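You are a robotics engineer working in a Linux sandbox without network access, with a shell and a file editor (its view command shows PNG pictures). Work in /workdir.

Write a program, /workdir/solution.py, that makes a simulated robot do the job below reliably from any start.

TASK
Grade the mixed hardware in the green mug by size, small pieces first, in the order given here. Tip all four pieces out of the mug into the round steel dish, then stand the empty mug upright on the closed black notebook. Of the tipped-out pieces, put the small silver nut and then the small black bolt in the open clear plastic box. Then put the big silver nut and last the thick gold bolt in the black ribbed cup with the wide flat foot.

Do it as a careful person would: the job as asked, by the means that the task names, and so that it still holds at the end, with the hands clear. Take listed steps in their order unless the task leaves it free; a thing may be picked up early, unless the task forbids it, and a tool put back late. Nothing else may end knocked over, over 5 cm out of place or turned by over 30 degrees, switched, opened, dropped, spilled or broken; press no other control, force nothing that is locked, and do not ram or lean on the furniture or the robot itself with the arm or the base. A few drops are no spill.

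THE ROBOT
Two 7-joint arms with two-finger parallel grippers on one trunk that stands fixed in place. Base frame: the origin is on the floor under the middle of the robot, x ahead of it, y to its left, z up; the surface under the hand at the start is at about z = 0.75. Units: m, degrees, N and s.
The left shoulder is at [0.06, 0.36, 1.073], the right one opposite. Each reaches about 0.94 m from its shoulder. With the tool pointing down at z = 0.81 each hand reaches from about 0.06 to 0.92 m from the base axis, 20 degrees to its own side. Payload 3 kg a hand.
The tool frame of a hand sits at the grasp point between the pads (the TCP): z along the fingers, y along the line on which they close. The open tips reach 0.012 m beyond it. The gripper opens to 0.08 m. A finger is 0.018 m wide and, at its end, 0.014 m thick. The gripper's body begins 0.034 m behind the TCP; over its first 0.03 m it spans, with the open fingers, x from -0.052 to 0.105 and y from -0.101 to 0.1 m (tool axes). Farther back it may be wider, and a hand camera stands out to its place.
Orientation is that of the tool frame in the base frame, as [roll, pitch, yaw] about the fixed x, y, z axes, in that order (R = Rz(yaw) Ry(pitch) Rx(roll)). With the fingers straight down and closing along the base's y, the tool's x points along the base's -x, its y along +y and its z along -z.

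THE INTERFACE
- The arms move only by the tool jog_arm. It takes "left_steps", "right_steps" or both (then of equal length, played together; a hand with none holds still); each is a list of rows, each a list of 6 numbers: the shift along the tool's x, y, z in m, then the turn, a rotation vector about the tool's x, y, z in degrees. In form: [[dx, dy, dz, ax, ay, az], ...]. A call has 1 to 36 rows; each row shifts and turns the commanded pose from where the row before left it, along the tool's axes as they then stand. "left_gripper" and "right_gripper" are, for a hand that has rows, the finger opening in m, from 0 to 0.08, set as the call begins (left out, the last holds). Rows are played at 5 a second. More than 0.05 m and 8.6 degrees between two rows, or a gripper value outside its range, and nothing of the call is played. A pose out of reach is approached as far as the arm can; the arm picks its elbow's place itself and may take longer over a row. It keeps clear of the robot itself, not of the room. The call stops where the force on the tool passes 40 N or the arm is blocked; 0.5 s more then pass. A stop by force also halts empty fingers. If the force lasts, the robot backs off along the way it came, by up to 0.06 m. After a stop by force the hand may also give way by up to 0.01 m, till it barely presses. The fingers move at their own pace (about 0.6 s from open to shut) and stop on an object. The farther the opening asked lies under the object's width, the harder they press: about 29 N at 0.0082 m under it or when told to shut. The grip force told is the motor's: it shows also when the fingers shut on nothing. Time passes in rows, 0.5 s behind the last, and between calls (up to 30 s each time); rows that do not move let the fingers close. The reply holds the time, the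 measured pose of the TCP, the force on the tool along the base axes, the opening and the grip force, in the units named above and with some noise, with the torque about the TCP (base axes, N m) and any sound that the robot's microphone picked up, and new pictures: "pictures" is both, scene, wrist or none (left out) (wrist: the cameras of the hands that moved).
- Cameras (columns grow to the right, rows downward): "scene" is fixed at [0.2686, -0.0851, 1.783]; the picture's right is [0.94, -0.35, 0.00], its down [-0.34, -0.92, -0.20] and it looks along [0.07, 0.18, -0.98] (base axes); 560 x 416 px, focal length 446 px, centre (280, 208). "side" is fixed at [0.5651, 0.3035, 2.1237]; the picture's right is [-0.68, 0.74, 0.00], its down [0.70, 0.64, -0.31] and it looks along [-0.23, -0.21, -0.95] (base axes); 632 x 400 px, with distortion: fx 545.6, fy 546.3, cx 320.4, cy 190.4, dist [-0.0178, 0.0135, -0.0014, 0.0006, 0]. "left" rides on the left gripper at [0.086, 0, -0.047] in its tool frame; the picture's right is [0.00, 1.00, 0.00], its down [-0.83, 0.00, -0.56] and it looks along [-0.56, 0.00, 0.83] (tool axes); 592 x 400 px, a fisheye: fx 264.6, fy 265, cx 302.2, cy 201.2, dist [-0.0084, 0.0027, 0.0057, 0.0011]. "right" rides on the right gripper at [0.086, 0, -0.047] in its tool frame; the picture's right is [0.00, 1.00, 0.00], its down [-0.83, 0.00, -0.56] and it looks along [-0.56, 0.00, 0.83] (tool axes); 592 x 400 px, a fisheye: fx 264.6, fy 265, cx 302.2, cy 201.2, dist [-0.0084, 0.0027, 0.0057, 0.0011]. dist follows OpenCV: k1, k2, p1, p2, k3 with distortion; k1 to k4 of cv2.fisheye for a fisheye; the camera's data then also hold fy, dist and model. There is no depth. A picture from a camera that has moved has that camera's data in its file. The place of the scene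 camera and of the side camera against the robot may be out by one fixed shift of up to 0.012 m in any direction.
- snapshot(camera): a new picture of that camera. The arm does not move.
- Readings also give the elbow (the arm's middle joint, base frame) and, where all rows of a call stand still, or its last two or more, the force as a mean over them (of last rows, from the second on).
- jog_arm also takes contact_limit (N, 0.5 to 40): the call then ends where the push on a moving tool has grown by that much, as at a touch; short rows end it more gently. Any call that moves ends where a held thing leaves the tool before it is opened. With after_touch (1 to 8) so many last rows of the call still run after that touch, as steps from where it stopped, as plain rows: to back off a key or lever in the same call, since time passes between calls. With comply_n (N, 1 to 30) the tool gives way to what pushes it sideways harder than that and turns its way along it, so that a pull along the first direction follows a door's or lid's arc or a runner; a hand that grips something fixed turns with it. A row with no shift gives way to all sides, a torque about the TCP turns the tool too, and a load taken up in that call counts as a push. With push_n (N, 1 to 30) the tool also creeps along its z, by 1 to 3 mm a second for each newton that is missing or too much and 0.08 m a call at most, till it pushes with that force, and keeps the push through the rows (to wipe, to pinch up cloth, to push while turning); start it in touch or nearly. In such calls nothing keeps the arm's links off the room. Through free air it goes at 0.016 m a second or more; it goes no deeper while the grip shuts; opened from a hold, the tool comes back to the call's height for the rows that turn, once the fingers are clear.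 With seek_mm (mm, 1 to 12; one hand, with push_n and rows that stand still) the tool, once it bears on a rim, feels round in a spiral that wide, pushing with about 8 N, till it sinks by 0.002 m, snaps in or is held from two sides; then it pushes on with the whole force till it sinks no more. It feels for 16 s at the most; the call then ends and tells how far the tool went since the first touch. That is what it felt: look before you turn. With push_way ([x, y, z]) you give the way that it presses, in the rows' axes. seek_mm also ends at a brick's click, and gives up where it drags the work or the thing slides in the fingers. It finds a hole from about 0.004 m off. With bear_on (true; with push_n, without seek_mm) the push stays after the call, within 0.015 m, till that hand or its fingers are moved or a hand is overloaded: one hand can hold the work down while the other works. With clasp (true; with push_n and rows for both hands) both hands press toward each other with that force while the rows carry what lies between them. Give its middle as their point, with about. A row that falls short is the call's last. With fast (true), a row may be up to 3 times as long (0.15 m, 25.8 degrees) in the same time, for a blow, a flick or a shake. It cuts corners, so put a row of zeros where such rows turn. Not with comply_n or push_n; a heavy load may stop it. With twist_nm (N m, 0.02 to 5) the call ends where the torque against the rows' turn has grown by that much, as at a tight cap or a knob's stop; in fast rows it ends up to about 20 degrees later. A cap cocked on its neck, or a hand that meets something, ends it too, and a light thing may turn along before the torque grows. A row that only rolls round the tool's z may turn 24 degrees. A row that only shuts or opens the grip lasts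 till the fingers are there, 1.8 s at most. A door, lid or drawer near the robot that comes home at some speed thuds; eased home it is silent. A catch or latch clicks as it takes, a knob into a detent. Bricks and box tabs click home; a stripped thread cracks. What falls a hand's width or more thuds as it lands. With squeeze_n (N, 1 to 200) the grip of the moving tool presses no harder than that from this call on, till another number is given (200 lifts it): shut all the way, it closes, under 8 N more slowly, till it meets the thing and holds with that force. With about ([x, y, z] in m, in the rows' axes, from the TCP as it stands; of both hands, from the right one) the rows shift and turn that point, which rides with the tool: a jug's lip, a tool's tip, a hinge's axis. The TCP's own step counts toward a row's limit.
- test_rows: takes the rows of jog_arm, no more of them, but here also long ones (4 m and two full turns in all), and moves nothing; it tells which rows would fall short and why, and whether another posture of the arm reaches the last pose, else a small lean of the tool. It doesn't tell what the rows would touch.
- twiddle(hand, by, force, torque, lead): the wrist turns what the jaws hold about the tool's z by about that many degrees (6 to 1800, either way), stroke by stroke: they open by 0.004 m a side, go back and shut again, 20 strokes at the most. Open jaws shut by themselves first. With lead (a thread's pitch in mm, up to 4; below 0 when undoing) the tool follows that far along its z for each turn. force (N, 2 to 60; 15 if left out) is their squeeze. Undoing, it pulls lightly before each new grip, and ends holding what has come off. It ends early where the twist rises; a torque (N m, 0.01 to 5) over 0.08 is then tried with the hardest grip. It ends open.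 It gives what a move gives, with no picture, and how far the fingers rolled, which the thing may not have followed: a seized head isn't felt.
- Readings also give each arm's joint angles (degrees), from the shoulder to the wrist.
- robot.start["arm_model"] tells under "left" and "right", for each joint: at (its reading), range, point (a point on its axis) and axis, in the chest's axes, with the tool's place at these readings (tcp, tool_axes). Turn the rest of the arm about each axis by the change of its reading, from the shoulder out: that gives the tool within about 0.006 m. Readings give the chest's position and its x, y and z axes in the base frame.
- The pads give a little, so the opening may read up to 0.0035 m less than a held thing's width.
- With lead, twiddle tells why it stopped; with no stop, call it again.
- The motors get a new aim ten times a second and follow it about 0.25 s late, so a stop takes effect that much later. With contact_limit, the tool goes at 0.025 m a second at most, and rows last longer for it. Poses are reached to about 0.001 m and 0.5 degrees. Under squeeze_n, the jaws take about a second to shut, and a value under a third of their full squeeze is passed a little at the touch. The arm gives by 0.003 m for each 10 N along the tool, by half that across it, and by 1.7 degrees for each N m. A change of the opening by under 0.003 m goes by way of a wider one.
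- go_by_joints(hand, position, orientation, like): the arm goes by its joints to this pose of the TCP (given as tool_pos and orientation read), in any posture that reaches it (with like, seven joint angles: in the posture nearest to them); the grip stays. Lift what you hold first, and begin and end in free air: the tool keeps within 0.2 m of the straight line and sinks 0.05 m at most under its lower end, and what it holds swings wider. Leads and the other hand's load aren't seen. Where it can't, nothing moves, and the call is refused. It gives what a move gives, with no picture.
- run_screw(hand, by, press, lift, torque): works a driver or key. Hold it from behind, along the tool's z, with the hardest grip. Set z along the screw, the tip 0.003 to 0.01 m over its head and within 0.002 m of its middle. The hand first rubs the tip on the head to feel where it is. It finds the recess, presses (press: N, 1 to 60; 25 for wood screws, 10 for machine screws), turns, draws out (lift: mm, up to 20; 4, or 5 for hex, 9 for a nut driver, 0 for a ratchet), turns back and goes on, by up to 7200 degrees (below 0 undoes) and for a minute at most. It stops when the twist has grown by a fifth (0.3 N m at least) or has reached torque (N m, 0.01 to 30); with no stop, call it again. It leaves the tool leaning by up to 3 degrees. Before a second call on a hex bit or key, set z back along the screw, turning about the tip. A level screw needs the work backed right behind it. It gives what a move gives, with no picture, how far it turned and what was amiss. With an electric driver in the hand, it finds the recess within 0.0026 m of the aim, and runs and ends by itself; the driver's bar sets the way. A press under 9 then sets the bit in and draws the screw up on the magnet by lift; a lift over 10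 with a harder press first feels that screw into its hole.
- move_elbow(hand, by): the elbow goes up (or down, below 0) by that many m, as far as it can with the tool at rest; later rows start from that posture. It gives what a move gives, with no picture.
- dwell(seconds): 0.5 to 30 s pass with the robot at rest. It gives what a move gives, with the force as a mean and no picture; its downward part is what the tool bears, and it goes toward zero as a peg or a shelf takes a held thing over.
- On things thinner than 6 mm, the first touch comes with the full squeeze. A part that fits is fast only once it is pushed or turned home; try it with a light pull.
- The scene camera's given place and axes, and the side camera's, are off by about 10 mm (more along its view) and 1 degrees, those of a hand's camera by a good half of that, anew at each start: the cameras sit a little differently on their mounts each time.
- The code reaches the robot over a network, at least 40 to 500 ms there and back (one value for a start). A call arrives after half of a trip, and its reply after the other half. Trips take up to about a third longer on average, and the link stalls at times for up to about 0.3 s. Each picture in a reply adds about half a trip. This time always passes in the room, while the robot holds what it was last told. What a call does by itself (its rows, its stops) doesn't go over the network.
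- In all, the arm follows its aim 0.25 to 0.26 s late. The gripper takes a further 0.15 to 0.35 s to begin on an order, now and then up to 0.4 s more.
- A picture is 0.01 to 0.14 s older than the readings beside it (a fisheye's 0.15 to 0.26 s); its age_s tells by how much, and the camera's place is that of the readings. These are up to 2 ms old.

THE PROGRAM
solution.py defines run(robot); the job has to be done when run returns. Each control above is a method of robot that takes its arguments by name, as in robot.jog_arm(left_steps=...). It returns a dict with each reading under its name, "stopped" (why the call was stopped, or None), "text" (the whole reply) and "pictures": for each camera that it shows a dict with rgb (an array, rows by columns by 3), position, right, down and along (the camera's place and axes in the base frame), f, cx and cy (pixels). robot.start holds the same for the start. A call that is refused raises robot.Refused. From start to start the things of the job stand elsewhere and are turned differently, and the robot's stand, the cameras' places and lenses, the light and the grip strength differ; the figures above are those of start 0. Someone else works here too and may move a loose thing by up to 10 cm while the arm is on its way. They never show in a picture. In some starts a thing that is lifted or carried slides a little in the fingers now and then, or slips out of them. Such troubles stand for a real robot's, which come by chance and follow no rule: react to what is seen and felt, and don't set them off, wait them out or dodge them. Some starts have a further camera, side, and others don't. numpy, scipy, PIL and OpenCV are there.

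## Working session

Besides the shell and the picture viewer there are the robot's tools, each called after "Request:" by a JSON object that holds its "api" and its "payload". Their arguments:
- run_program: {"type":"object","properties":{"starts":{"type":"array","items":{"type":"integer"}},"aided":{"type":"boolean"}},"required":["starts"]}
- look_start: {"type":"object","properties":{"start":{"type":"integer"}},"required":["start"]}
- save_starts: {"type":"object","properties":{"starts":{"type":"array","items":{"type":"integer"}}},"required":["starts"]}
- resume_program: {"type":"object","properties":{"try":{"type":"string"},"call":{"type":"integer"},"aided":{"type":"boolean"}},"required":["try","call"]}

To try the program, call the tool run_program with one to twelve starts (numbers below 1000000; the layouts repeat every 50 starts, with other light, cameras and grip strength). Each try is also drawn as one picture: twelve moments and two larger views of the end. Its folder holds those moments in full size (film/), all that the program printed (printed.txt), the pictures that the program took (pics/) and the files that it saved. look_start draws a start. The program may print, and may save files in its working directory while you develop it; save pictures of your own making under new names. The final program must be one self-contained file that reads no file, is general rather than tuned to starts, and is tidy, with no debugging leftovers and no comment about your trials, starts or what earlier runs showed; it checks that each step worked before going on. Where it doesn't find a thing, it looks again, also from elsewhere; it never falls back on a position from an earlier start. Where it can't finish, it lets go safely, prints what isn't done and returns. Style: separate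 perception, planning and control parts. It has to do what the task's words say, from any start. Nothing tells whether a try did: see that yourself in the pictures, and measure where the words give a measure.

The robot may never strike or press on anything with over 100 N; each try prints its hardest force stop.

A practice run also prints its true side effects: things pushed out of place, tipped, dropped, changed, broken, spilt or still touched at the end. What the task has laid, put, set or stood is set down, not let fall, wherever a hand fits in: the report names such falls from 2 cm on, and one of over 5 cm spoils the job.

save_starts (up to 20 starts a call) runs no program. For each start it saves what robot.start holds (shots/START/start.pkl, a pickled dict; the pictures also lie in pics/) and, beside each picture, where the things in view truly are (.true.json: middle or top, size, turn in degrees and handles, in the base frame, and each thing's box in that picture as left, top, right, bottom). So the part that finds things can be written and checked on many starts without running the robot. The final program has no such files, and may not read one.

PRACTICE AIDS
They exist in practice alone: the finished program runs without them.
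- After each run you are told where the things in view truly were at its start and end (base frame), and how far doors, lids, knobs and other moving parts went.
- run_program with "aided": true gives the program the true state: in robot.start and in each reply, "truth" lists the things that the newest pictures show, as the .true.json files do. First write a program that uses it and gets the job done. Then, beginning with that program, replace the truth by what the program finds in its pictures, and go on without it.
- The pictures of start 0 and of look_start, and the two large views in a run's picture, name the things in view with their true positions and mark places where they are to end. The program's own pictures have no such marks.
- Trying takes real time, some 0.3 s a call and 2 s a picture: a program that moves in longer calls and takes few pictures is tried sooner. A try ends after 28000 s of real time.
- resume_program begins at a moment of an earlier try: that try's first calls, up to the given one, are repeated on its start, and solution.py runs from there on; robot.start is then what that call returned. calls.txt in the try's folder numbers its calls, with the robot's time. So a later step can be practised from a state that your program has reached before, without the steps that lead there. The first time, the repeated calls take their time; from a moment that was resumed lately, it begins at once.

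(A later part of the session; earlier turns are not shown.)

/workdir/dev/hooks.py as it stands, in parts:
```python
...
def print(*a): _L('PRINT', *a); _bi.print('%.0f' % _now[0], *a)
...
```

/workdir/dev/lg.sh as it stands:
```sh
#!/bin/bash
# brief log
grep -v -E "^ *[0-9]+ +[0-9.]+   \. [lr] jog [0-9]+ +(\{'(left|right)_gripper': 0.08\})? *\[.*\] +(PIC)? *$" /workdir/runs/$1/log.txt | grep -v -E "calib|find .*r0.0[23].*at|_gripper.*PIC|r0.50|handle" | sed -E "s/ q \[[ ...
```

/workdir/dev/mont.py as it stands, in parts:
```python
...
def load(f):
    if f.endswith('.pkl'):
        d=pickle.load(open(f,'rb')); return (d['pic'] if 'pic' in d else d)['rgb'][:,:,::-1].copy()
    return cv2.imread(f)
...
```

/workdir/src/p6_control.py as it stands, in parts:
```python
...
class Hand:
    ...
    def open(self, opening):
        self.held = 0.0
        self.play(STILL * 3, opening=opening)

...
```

```bash
cd /workdir && grep -E "^ *(3[1-5]|4[1-6]|5[2-5]) " runs/025_start170/log.txt | cut -c1-230; echo; grep -n -B8 -A12 "fallen short" runs/025_start162/log.txt | cut -c1-200; grep -E "^ *(43|44|45)\b" runs/025_start170/calls.txt | cut -c1-400
```

```text
 31 150.9   . l jog 35 {'left_gripper': 0.023746888039168433} [382.9  88.4 812.1] w24.3 f [ 0.2 -0.5  0.8] q [ 23  13  15 152 -12  16  54] PIC 
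 32 152.9   . l jog 6 {'contact_limit': 3.0} [384.3  86.6 791.1] w24.3 f [ 0.1 -1.4 -1.1] q [ 25  17  12 150 -15  14  57]  
 33 154.8   . l jog 8 {'contact_limit': 3.0} [384.1  86.9 782. ] w24.2 f [-0.1 -0.2 -0.1] q [ 26  18  10 150 -16  12  58]  stopped in row 7 (left hand): the force on the tool changed by as much
 34 156.0   . l jog 3 {'left_gripper': 0.023746888039168433} [384.1  86.9 782. ] w24.3 f [ 0.3 -1.2  0.6] q [ 26  18  10 150 -16  12  58]  
 35 157.0   . l jog 2  [383.9  88.  809.7] w24.3 f [-0.5 -0.7 -0.2] q [ 23  13  14 151 -12  16  55]  
 35 157.0 PRINT the small silver nut is not in the clear box: the fingers have missed the big silver nut; trying again
 41 185.7   . l jog 23 {'left_gripper': 0.017314675766153177} [406.9  77.8 809.8] w16.8 f [ 0.1 -0.1  0.2] q [ 13  17  23 146 -20  20  -7] PIC 
 42 187.6   . l jog 6 {'contact_limit': 3.0} [406.6  75.5 788.3] w16.8 f [0.7 0.  0.7] q [ 16  21  19 145 -24  17  -3]  
 43 189.6   . l jog 7 {'contact_limit': 3.0} [406.4  77.1 776.2] w16.8 f [-0.8  0.1  0.8] q [ 17  23  17 145 -26  15  -2]  
 44 190.6   . l jog 3 {'left_gripper': 0.0} [406.3  77.3 776.2] w9.7 f [ 0.2 -0.2  0.9] q [ 17  23  17 145 -26  15  -2]  stopped in row 1 (left hand): the force on the tool passed its limit a
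 45 192.0   . l jog 3 {'left_gripper': 0.017314675766153177} [406.2  77.2 776.2] w17.0 f [0.3 0.1 0.4] q [ 17  23  17 145 -26  15  -2]  
 46 193.2   . l jog 3  [406.7  77.4 810.6] w17.0 f [ 0.5  0.7 -0.3] q [ 12  17  23 146 -20  19  -7]  
 46 193.2 PRINT the small silver nut is not in the clear box: the fingers have missed the thick gold bolt; trying again
 52 224.1   . l jog 35 {'left_gripper': 0.02388081254344368} [384.   88.7 809.3] w24.0 f [-0.9 -0.4  0.7] q [ 22  13  15 151 -11  17  54] PIC 
 53 225.9   . l jog 5 {'contact_limit': 3.0} [382.3  88.5 792.3] w24.0 f [0.5 0.4 0.2] q [ 25  16  12 151 -15  14  57]  
 54 228.3   . l jog 8 {'contact_limit': 3.0} [384.6  87.6 779.9] w23.7 f [ 0.3 -0.7  0.8] q [ 26  19  10 150 -17  12  58]  stopped in row 8 (left hand): the force on the tool changed by as much
 55 229.5   . l jog 3 {'left_gripper': 0.02388081254344368} [384.6  87.5 779.9] w23.7 f [ 0.1  0.  -0.1] q [ 26  19  10 150 -17  12  58]  

105- 61 250.9   . l jog 17 {'left_gripper': 0.08} [259.7 220.5 864.5] w80.0 f [ 0.   0.  -0.1] q [102 -30 -72 164 -40  63 -88] PIC 
106- 61 250.9 find clear box 3 r0.03 z750 0.55 at [304.  216.4] err [ 1.  -2.6]
107- 61 250.9 piece clear box | small black bolt 1.08 tilt 87 at [-18.  -19.3   5.2] err [-0.  -0.9  1.4]
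108- 61 250.9 piece clear box | small silver nut 0.40 tilt 5 at [ 6.7 -4.5  5.1] err [-0.3 -1.1  2.3]
109- 62 258.1   . l jog 18 {'left_gripper': 0.08} [282.7 -89.  819.8] w80.0 f [-1.5  0.6  0.9] q [ 164  -76 -101  134  -98   73  -84] PIC 
110- 63 260.0   . l jog 13 {'left_gripper': 0.08} [285.3 -99.3 830.5] w80.0 f [-0.8  0.  -0.5] q [164 -99 -92 128 -98  94 -62] PIC 
111- 64 261.3   . l jog 3  [285.2 -99.4 830.5] w80.0 f [ 0.4  0.1 -0.1] q [164 -99 -92 128 -98  94 -62]  
112- 65 262.7   . l jog 4  [291.7 -87.4 840.5] w80.0 f [0.4 0.2 0.3] q [160 -87 -95 127 -82  80 -94]  
113: 65 262.7 PRINT the big silver nut is not in the black cup: the arm has fallen short; trying again
114- 66 264.0   . l jog 3  [292.3 -87.4 949.7] w80.0 f [ 0.3  0.4 -0.6] q [159 -79 -84 126 -69  85 -95]  
115- 67 267.1   . l go_ 0  [ 252.6  -12.6 1000.1] w80.0 f [-0.1 -0.1  0.3] q [ 75 -17 -13 148  -5  49   4]  
116- 68 270.6   . l jog 14 {'left_gripper': 0.08} [ 335.6 -102.8  820. ] w80.0 f [-0.5 -1.3  0.9] q [ 69  26 -10 124  20  39  33] PIC 
117- 69 273.9   . l jog 13 {'left_gripper': 0.08} [ 317.8 -123.1  822.2] w80.0 f [-0.1 -0.2 -0.1] q [ 68  27  -6 119   2  44  -7] PIC 
118- 70 277.2   . l jog 13 {'left_gripper': 0.08} [ 291.5 -120.9  820.3] w80.0 f [ 0.2 -0.2  0.1] q [ 65  24   1 126 -16  36 -46] PIC 
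119- 71 280.5   . l jog 13 {'left_gripper': 0.08} [282.9 -95.6 821.1] w80.0 f [-0.8  1.1  1.5] q [ 57  20   6 137 -30  22 -91] PIC 
120- 72 283.8   . l jog 13 {'left_gripper': 0.08} [294.1 -75.4 819.8] w80.0 f [-0.3  0.3 -0.9] q [  39   19   17  143  -30   10 -155] PIC 
121- 72 283.8 find steel dish 5 r0.03 z750 0.61 at [308. -98.] err [ 0. -2.]
122- 72 283.8 piece steel dish | big silver nut 0.62 tilt 4 at [-28.   24.8   4.6] err [ 0.  -1.2  0.3]
123- 72 283.8 piece steel dish | thick gold bolt 1.03 tilt 95 at [-10.8  24.8   6. ] err [ 0.2 -1.2  0.7]
124- 72 283.8 grasp big silver nut firm cost 7.5 width 17.5 open 20.1 at [276.5 -78.1 777. ] lean 0 0.3s
125- 73 293.3   . l jog 20 {'left_gripper': 0.02007825321829758} [276.  -77.4 810.1] w20.6 f [ 0.  -0.4 -0.3] q [ 56  19   6 139  -6  22 -58] PIC 
43 189.6 s jog_arm
44 190.6 s jog_arm
45 192.0 s jog_arm
```

```bash
cd /workdir && dev/lg.sh 025_start152 150 | sed -n 1,100p
```

```text
8 find green mug 1 r0.12 z750 0.33 at [349.2 -180. ] err [-0.8 -1. ]
9 silhouette 0.87 [0. -4. 0.]
10 . r 9 c: 4.0 [379.4 -159.1 835.5] w36.1 
11 . r 3 g: 0.0 [379.5 -159.1 835.9] w6.5 
13 . r 1 [378.6 -159.7 894.8] w0.0 STOP1
13 PRINT the mug does not stand empty on the notebook: it has slipped from the fingers; trying again
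15 find green mug 1 r0.12 z750 0.71 at [396.6 -140.4] err [0.6 -0.4]
16 find green mug 1 r0.12 z750 0.36 at [395. -141.2] err [-1. -1.2]
16 find green mug 1 r0.12 z763 0.25 at [391.8 -149.2] err [-4.2 -9.2]
19 silhouette 0.92 [-2. -2. 0.]
20 . r 8 c: 4.0 [426.7 -123.9 835.1] w36.3 
21 . r 3 g: 0.0 [426.7 -123.8 835.6] w6.2 
23 find steel dish 1 r0.12 z750 0.56 at [292.8 66. ] err [-1.2 -1. ]
23 silhouette 0.97 [-2.4 -0.7 3.1]
23 inhand pivot 2 tilt 43 true 45
29 find black notebook 1 r0.12 z750 0.78 at [586.8 -99.2] err [-2.2 -1.2]
29 silhouette 0.85 [-1.3 2.5 2.8]
29 inhand pivot 0 tilt 45 true 45
31 . r 9 c: 4.0 [623.9 -102.6 849.6] w6.2 STOP5
32 . r 3 g: 0.03 [623. -103. 849.5] w30.1 
34 find green mug 1 r0.12 z750 0.25 at [579.6 -125.6] err [-10.5 -29.2]
34 find green mug 1 r0.12 z763 0.43 at [589.6 -97.6] err [-0.5 -1.2]
34 find black notebook 1 r0.12 z750 0.57 at [587.6 -93.6] err [-1.4 4.4]
34 empty True
40 piece small nut 0.41 tilt 5 at [21.2 -23.7 3. ] err [1. 0.5 0.9]
40 piece black bolt UNSEEN true [13.2 -10.2 3. ]
40 piece big nut 0.36 tilt 34 at [-1.4 -7.9 8.6] err [0.4 0.3 0.5]
40 piece gold bolt 0.86 tilt 93 at [-39.2 0.4 6.4] err [0.6 0.6 1.3]
40 grasp small nut firm cost -0.0 width 9.8 open 19.9 at [316. 43.5 777.3] lean 0 0.1s
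42 . l 7 c: 3.0 [315.5 43.4 783.6] w19.3 
43 . l 5 c: 3.0 [316.7 42.9 781.2] w19.3 STOP4
44 . l 3 g: 0.0198 [316.7 42.9 781.2] w19.3 
45 PRINT the small nut is not in the clear box: the fingers have missed the small silver nut; trying again
50 piece small nut 0.37 tilt 4 at [21.1 -23.5 2.9] err [0.9 0.7 0.8]
50 piece black bolt UNSEEN true [13.2 -10.2 3. ]
50 piece big nut 0.37 tilt 38 at [-0.9 -7.4 9.3] err [0.9 0.8 1.2]
50 piece gold bolt 0.84 tilt 93 at [-39.3 0.2 6.1] err [0.5 0.4 1.1]
50 grasp small nut firm cost 0.3 width 11.3 open 21.4 at [315.9 43.7 777.3] lean 0 0.2s
52 . l 7 c: 3.0 [317.5 42.3 783.9] w21.6 
53 . l 5 c: 3.0 [315.4 44.1 782.2] w21.6 STOP4
54 . l 3 g: 0.0214 [315.4 44.1 782.2] w21.6 
55 PRINT the small nut is not in the clear box: the fingers have missed the small silver nut; trying again
60 piece small nut 0.40 tilt 5 at [21.2 -23.7 2.9] err [1. 0.5 0.9]
60 piece black bolt 0.66 tilt 93 at [18.6 -11.5 3.8] err [5.4 -1.3 0.7]
60 piece big nut 0.38 tilt 36 at [-0.8 -7.3 8.9] err [1. 0.9 0.8]
60 piece gold bolt 0.90 tilt 92 at [-39.6 0.3 6.5] err [0.2 0.5 1.4]
60 grasp small nut cost 5.4 width 10.6 open 18.7 at [314.1 36.2 777.3] lean 0 0.2s
60 grasp black bolt cost 8.4 width 11.4 open 21.3 at [327.9 57.5 777.3] lean 0 0.2s
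62 . l 6 c: 3.0 [328.5 57.5 787. ] w21.1 
63 . l 6 c: 3.0 [328. 56.8 778.1] w21.1 
64 . l 3 g: 0.0 [327.9 56.9 778.1] w0.1 
65 . l 3 g: 0.0213 [327.9 56.8 778.1] w20.7 
66 PRINT the small nut is not in the clear box: the fingers have missed the black bolt; trying again
71 piece small nut 0.41 tilt 13 at [20.4 -23.9 3.7] err [0.2 0.3 1.6]
71 piece black bolt UNSEEN true [11.2 -10.2 3. ]
71 piece big nut 0.39 tilt 37 at [-0.6 -6.9 9.2] err [1.2 0.3 1.1]
71 piece gold bolt 0.90 tilt 93 at [-39.3 0.3 6.7] err [0.5 0.5 1.6]
71 grasp small nut firm cost 0.6 width 12.1 open 22.1 at [315.5 41.8 777.3] lean 0 0.2s
73 . l 6 c: 3.0 [316.1 41.8 785.6] w22.6 
74 . l 6 c: 3.0 [314.2 41.5 777.9] w22.6 
75 . l 3 g: 0.0 [314.2 41.5 778. ] w10.4 
77 find clear box 1 r0.12 z750 0.59 at [305.6 291.2] err [0.6 -0.8]
77 release clear box at [26.2 7.4 37.1] tips 25.1 lean 14 3.1s
79 . l 13 c: 3.0 [332.1 298.6 790.9] w10.4 
80 . l 3 g: 0.0144 [332. 298.6 791. ] w14.6 
84 piece clear box | small nut 0.30 tilt 21 at [25. 7.7 4.3] err [1.8 -0.1 1.8]
89 piece black bolt UNSEEN true [9.2 -10.2 3. ]
89 piece big nut 0.43 tilt 29 at [-3.4 -5.8 7.8] err [1.4 0.4 -0.3]
89 piece gold bolt 0.91 tilt 93 at [-39.3 0.5 5.7] err [0.5 0.7 0.7]
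89 grasp big nut firm cost 0.3 width 18.3 open 28.3 at [291.4 61.4 777.3] lean 0 0.4s
91 . l 5 c: 3.0 [290.9 61.5 793.1] w28.7 
92 . l 8 c: 3.0 [292.4 60.9 778.6] w28.7 
93 . l 3 g: 0.0 [292.4 60.8 778.5] w17.6 
94 release steel dish at [24.8 13.2 13.3] tips 1.3 lean 0 0.4s
96 . l 11 c: 3.0 [321. 80.9 778.1] w17.3 STOP11
97 . l 3 g: 0.0216 [321. 80.9 778.2] w21.6 
103 piece black bolt 0.99 tilt 91 at [7.2 -17.1 4.2] err [1. 0.1 1.2]
103 piece big nut 0.43 tilt 4 at [27.3 14.5 4.7] err [1.1 0.7 0.6]
103 piece gold bolt 0.87 tilt 94 at [-39.4 0.4 6.3] err [0.4 0.6 1.2]
103 grasp black bolt firm cost 0.1 width 5.3 open 19.0 at [301.8 49.9 777.3] lean 0 0.3s
105 . l 7 c: 3.0 [302.4 49.7 785.8] w18.9 
106 . l 6 c: 3.0 [302.3 49.5 777.5] w18.9 
107 . l 3 g: 0.0 [302.4 49.4 777.5] w3.7 
109 find clear box 1 r0.12 z750 0.58 at [305.2 291.2] err [0.2 -0.8]
109 release clear box at [-22.6 -3.3 40.5] tips 28.5 lean 26 3.0s
111 . l 12 c: 3.0 [282.8 287.6 793.7] w3.7 
112 . l 3 g: 0.0090 [282.9 287.6 793.7] w9.6 
116 piece clear box | black bolt 0.87 tilt 94 at [-37.1 -1.8 3.8] err [1.1 0.4 0.3]
116 piece clear box | small nut 0.31 tilt 9 at [23.6 8.3 3.7] err [0.8 0.5 1.2]
121 piece big nut 0.40 tilt 6 at [26.8 14.6 4.9] err [0.6 0.8 0.9]
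121 piece gold bolt 0.90 tilt 94 at [-39.3 0.5 6.6] err [0.5 0.7 1.6]
121 grasp big nut firm cost 0.0 width 17.2 open 26.0 at [321. 81.7 777.3] lean 0 0.3s
123 . l 6 c: 3.0 [321.2 81.1 788.3] w25.6 
124 . l 7 c: 3.0 [321.4 82.7 777.3] w25.6 
125 . l 3 g: 0.0 [321.4 82.7 777.4] w16.6 
127 find black cup 1 r0.12 z750 0.95 at [552. 195.2] err [1. 0.2]
127 release black cup at [-0.3 -1. 34.5] tips 22.5 lean 0 4.4s
129 . l 6 c: 3.0 [551.7 194.4 787.7] w16.6 
130 . l 3 g: 0.0206 [551.7 194.4 787.8] w20.7 
134 piece black cup | big nut 0.50 tilt 20 at [1.8 -0.8 7. ] err [1.8 0.4 2.4]
```

```bash
cd /workdir && cat > dev/t29.py <<'E'
import pickle,glob,numpy as np
rows=[]
for f in sorted(glob.glob('runs/0[12][0-9]_start*/saved.pkl')):
    run=f.split('/')[1]
    if run<'017': continue
    try: S=pickle.load(open(f,'rb'))
    except Exception as e: continue
    best=None
    for s in S:
        if s[0]!='pic': continue
        q=s[2]
        for side in ('left','right'):
            e=q[side+'_elbow']; j=q[side+'_joint angles']
            if best is None or e[2]<best[0]: best=(e[2],run,s[1],side,e,np.round(j).astype(int).tolist())
    if best: rows.append(best)
for r in sorted(rows,key=lambda r:r[0])[:14]: print(r[1:])
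E
OMP_NUM_THREADS=1 python3 dev/t29.py; grep -l "fallen short" runs/0[12]*/log.txt
```

```text
('025_start162', 63, 'left', [0.3846, 0.3669, 1.0245], [164, -99, -92, 128, -98, 94, -62])
('021_start21', 173, 'left', [-0.0502, 0.0536, 1.0314], [-55, -99, 86, 174, 68, 113, -28])
('020_start36', 163, 'left', [0.3564, 0.2267, 1.0957], [28, 72, -15, 61, 43, 8, -14])
('022_start32', 187, 'left', [0.3394, 0.195, 1.0993], [34, 71, -14, 57, 48, 21, 19])
('022_start68', 117, 'left', [0.3298, 0.1767, 1.1012], [45, 74, -47, 57, 50, 41, -54])
('018_start33', 98, 'left', [0.3505, 0.2156, 1.1093], [35, 72, -36, 57, 38, 44, -38])
('018_start32', 148, 'left', [0.3386, 0.1963, 1.1159], [35, 69, -18, 58, 45, 33, 42])
('017_start24', 76, 'left', [0.3328, 0.1869, 1.1185], [44, 73, -53, 60, 54, 80, -4])
('021_start32', 16, 'right', [0.2693, -0.1108, 1.1194], [48, 67, 10, 58, -37, 25, -32])
('021_start36', 106, 'left', [0.3434, 0.208, 1.1229], [34, 68, -26, 60, 26, 40, -33])
('025_start181', 132, 'left', [0.2783, 0.1227, 1.1253], [-120, -72, 123, 67, 63, 78, 24])
('022_start83', 150, 'left', [0.3566, 0.2322, 1.1274], [29, 67, -22, 61, 22, 39, -31])
('025_start176', 86, 'left', [0.3622, 0.2503, 1.1295], [24, 66, -18, 59, 31, 43, 16])
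('023_start127', 104, 'left', [0.359, 0.246, 1.1297], [21, 65, 0, 60, -22, 24, -38])
runs/022_start77/log.txt
runs/025_start162/log.txt
```

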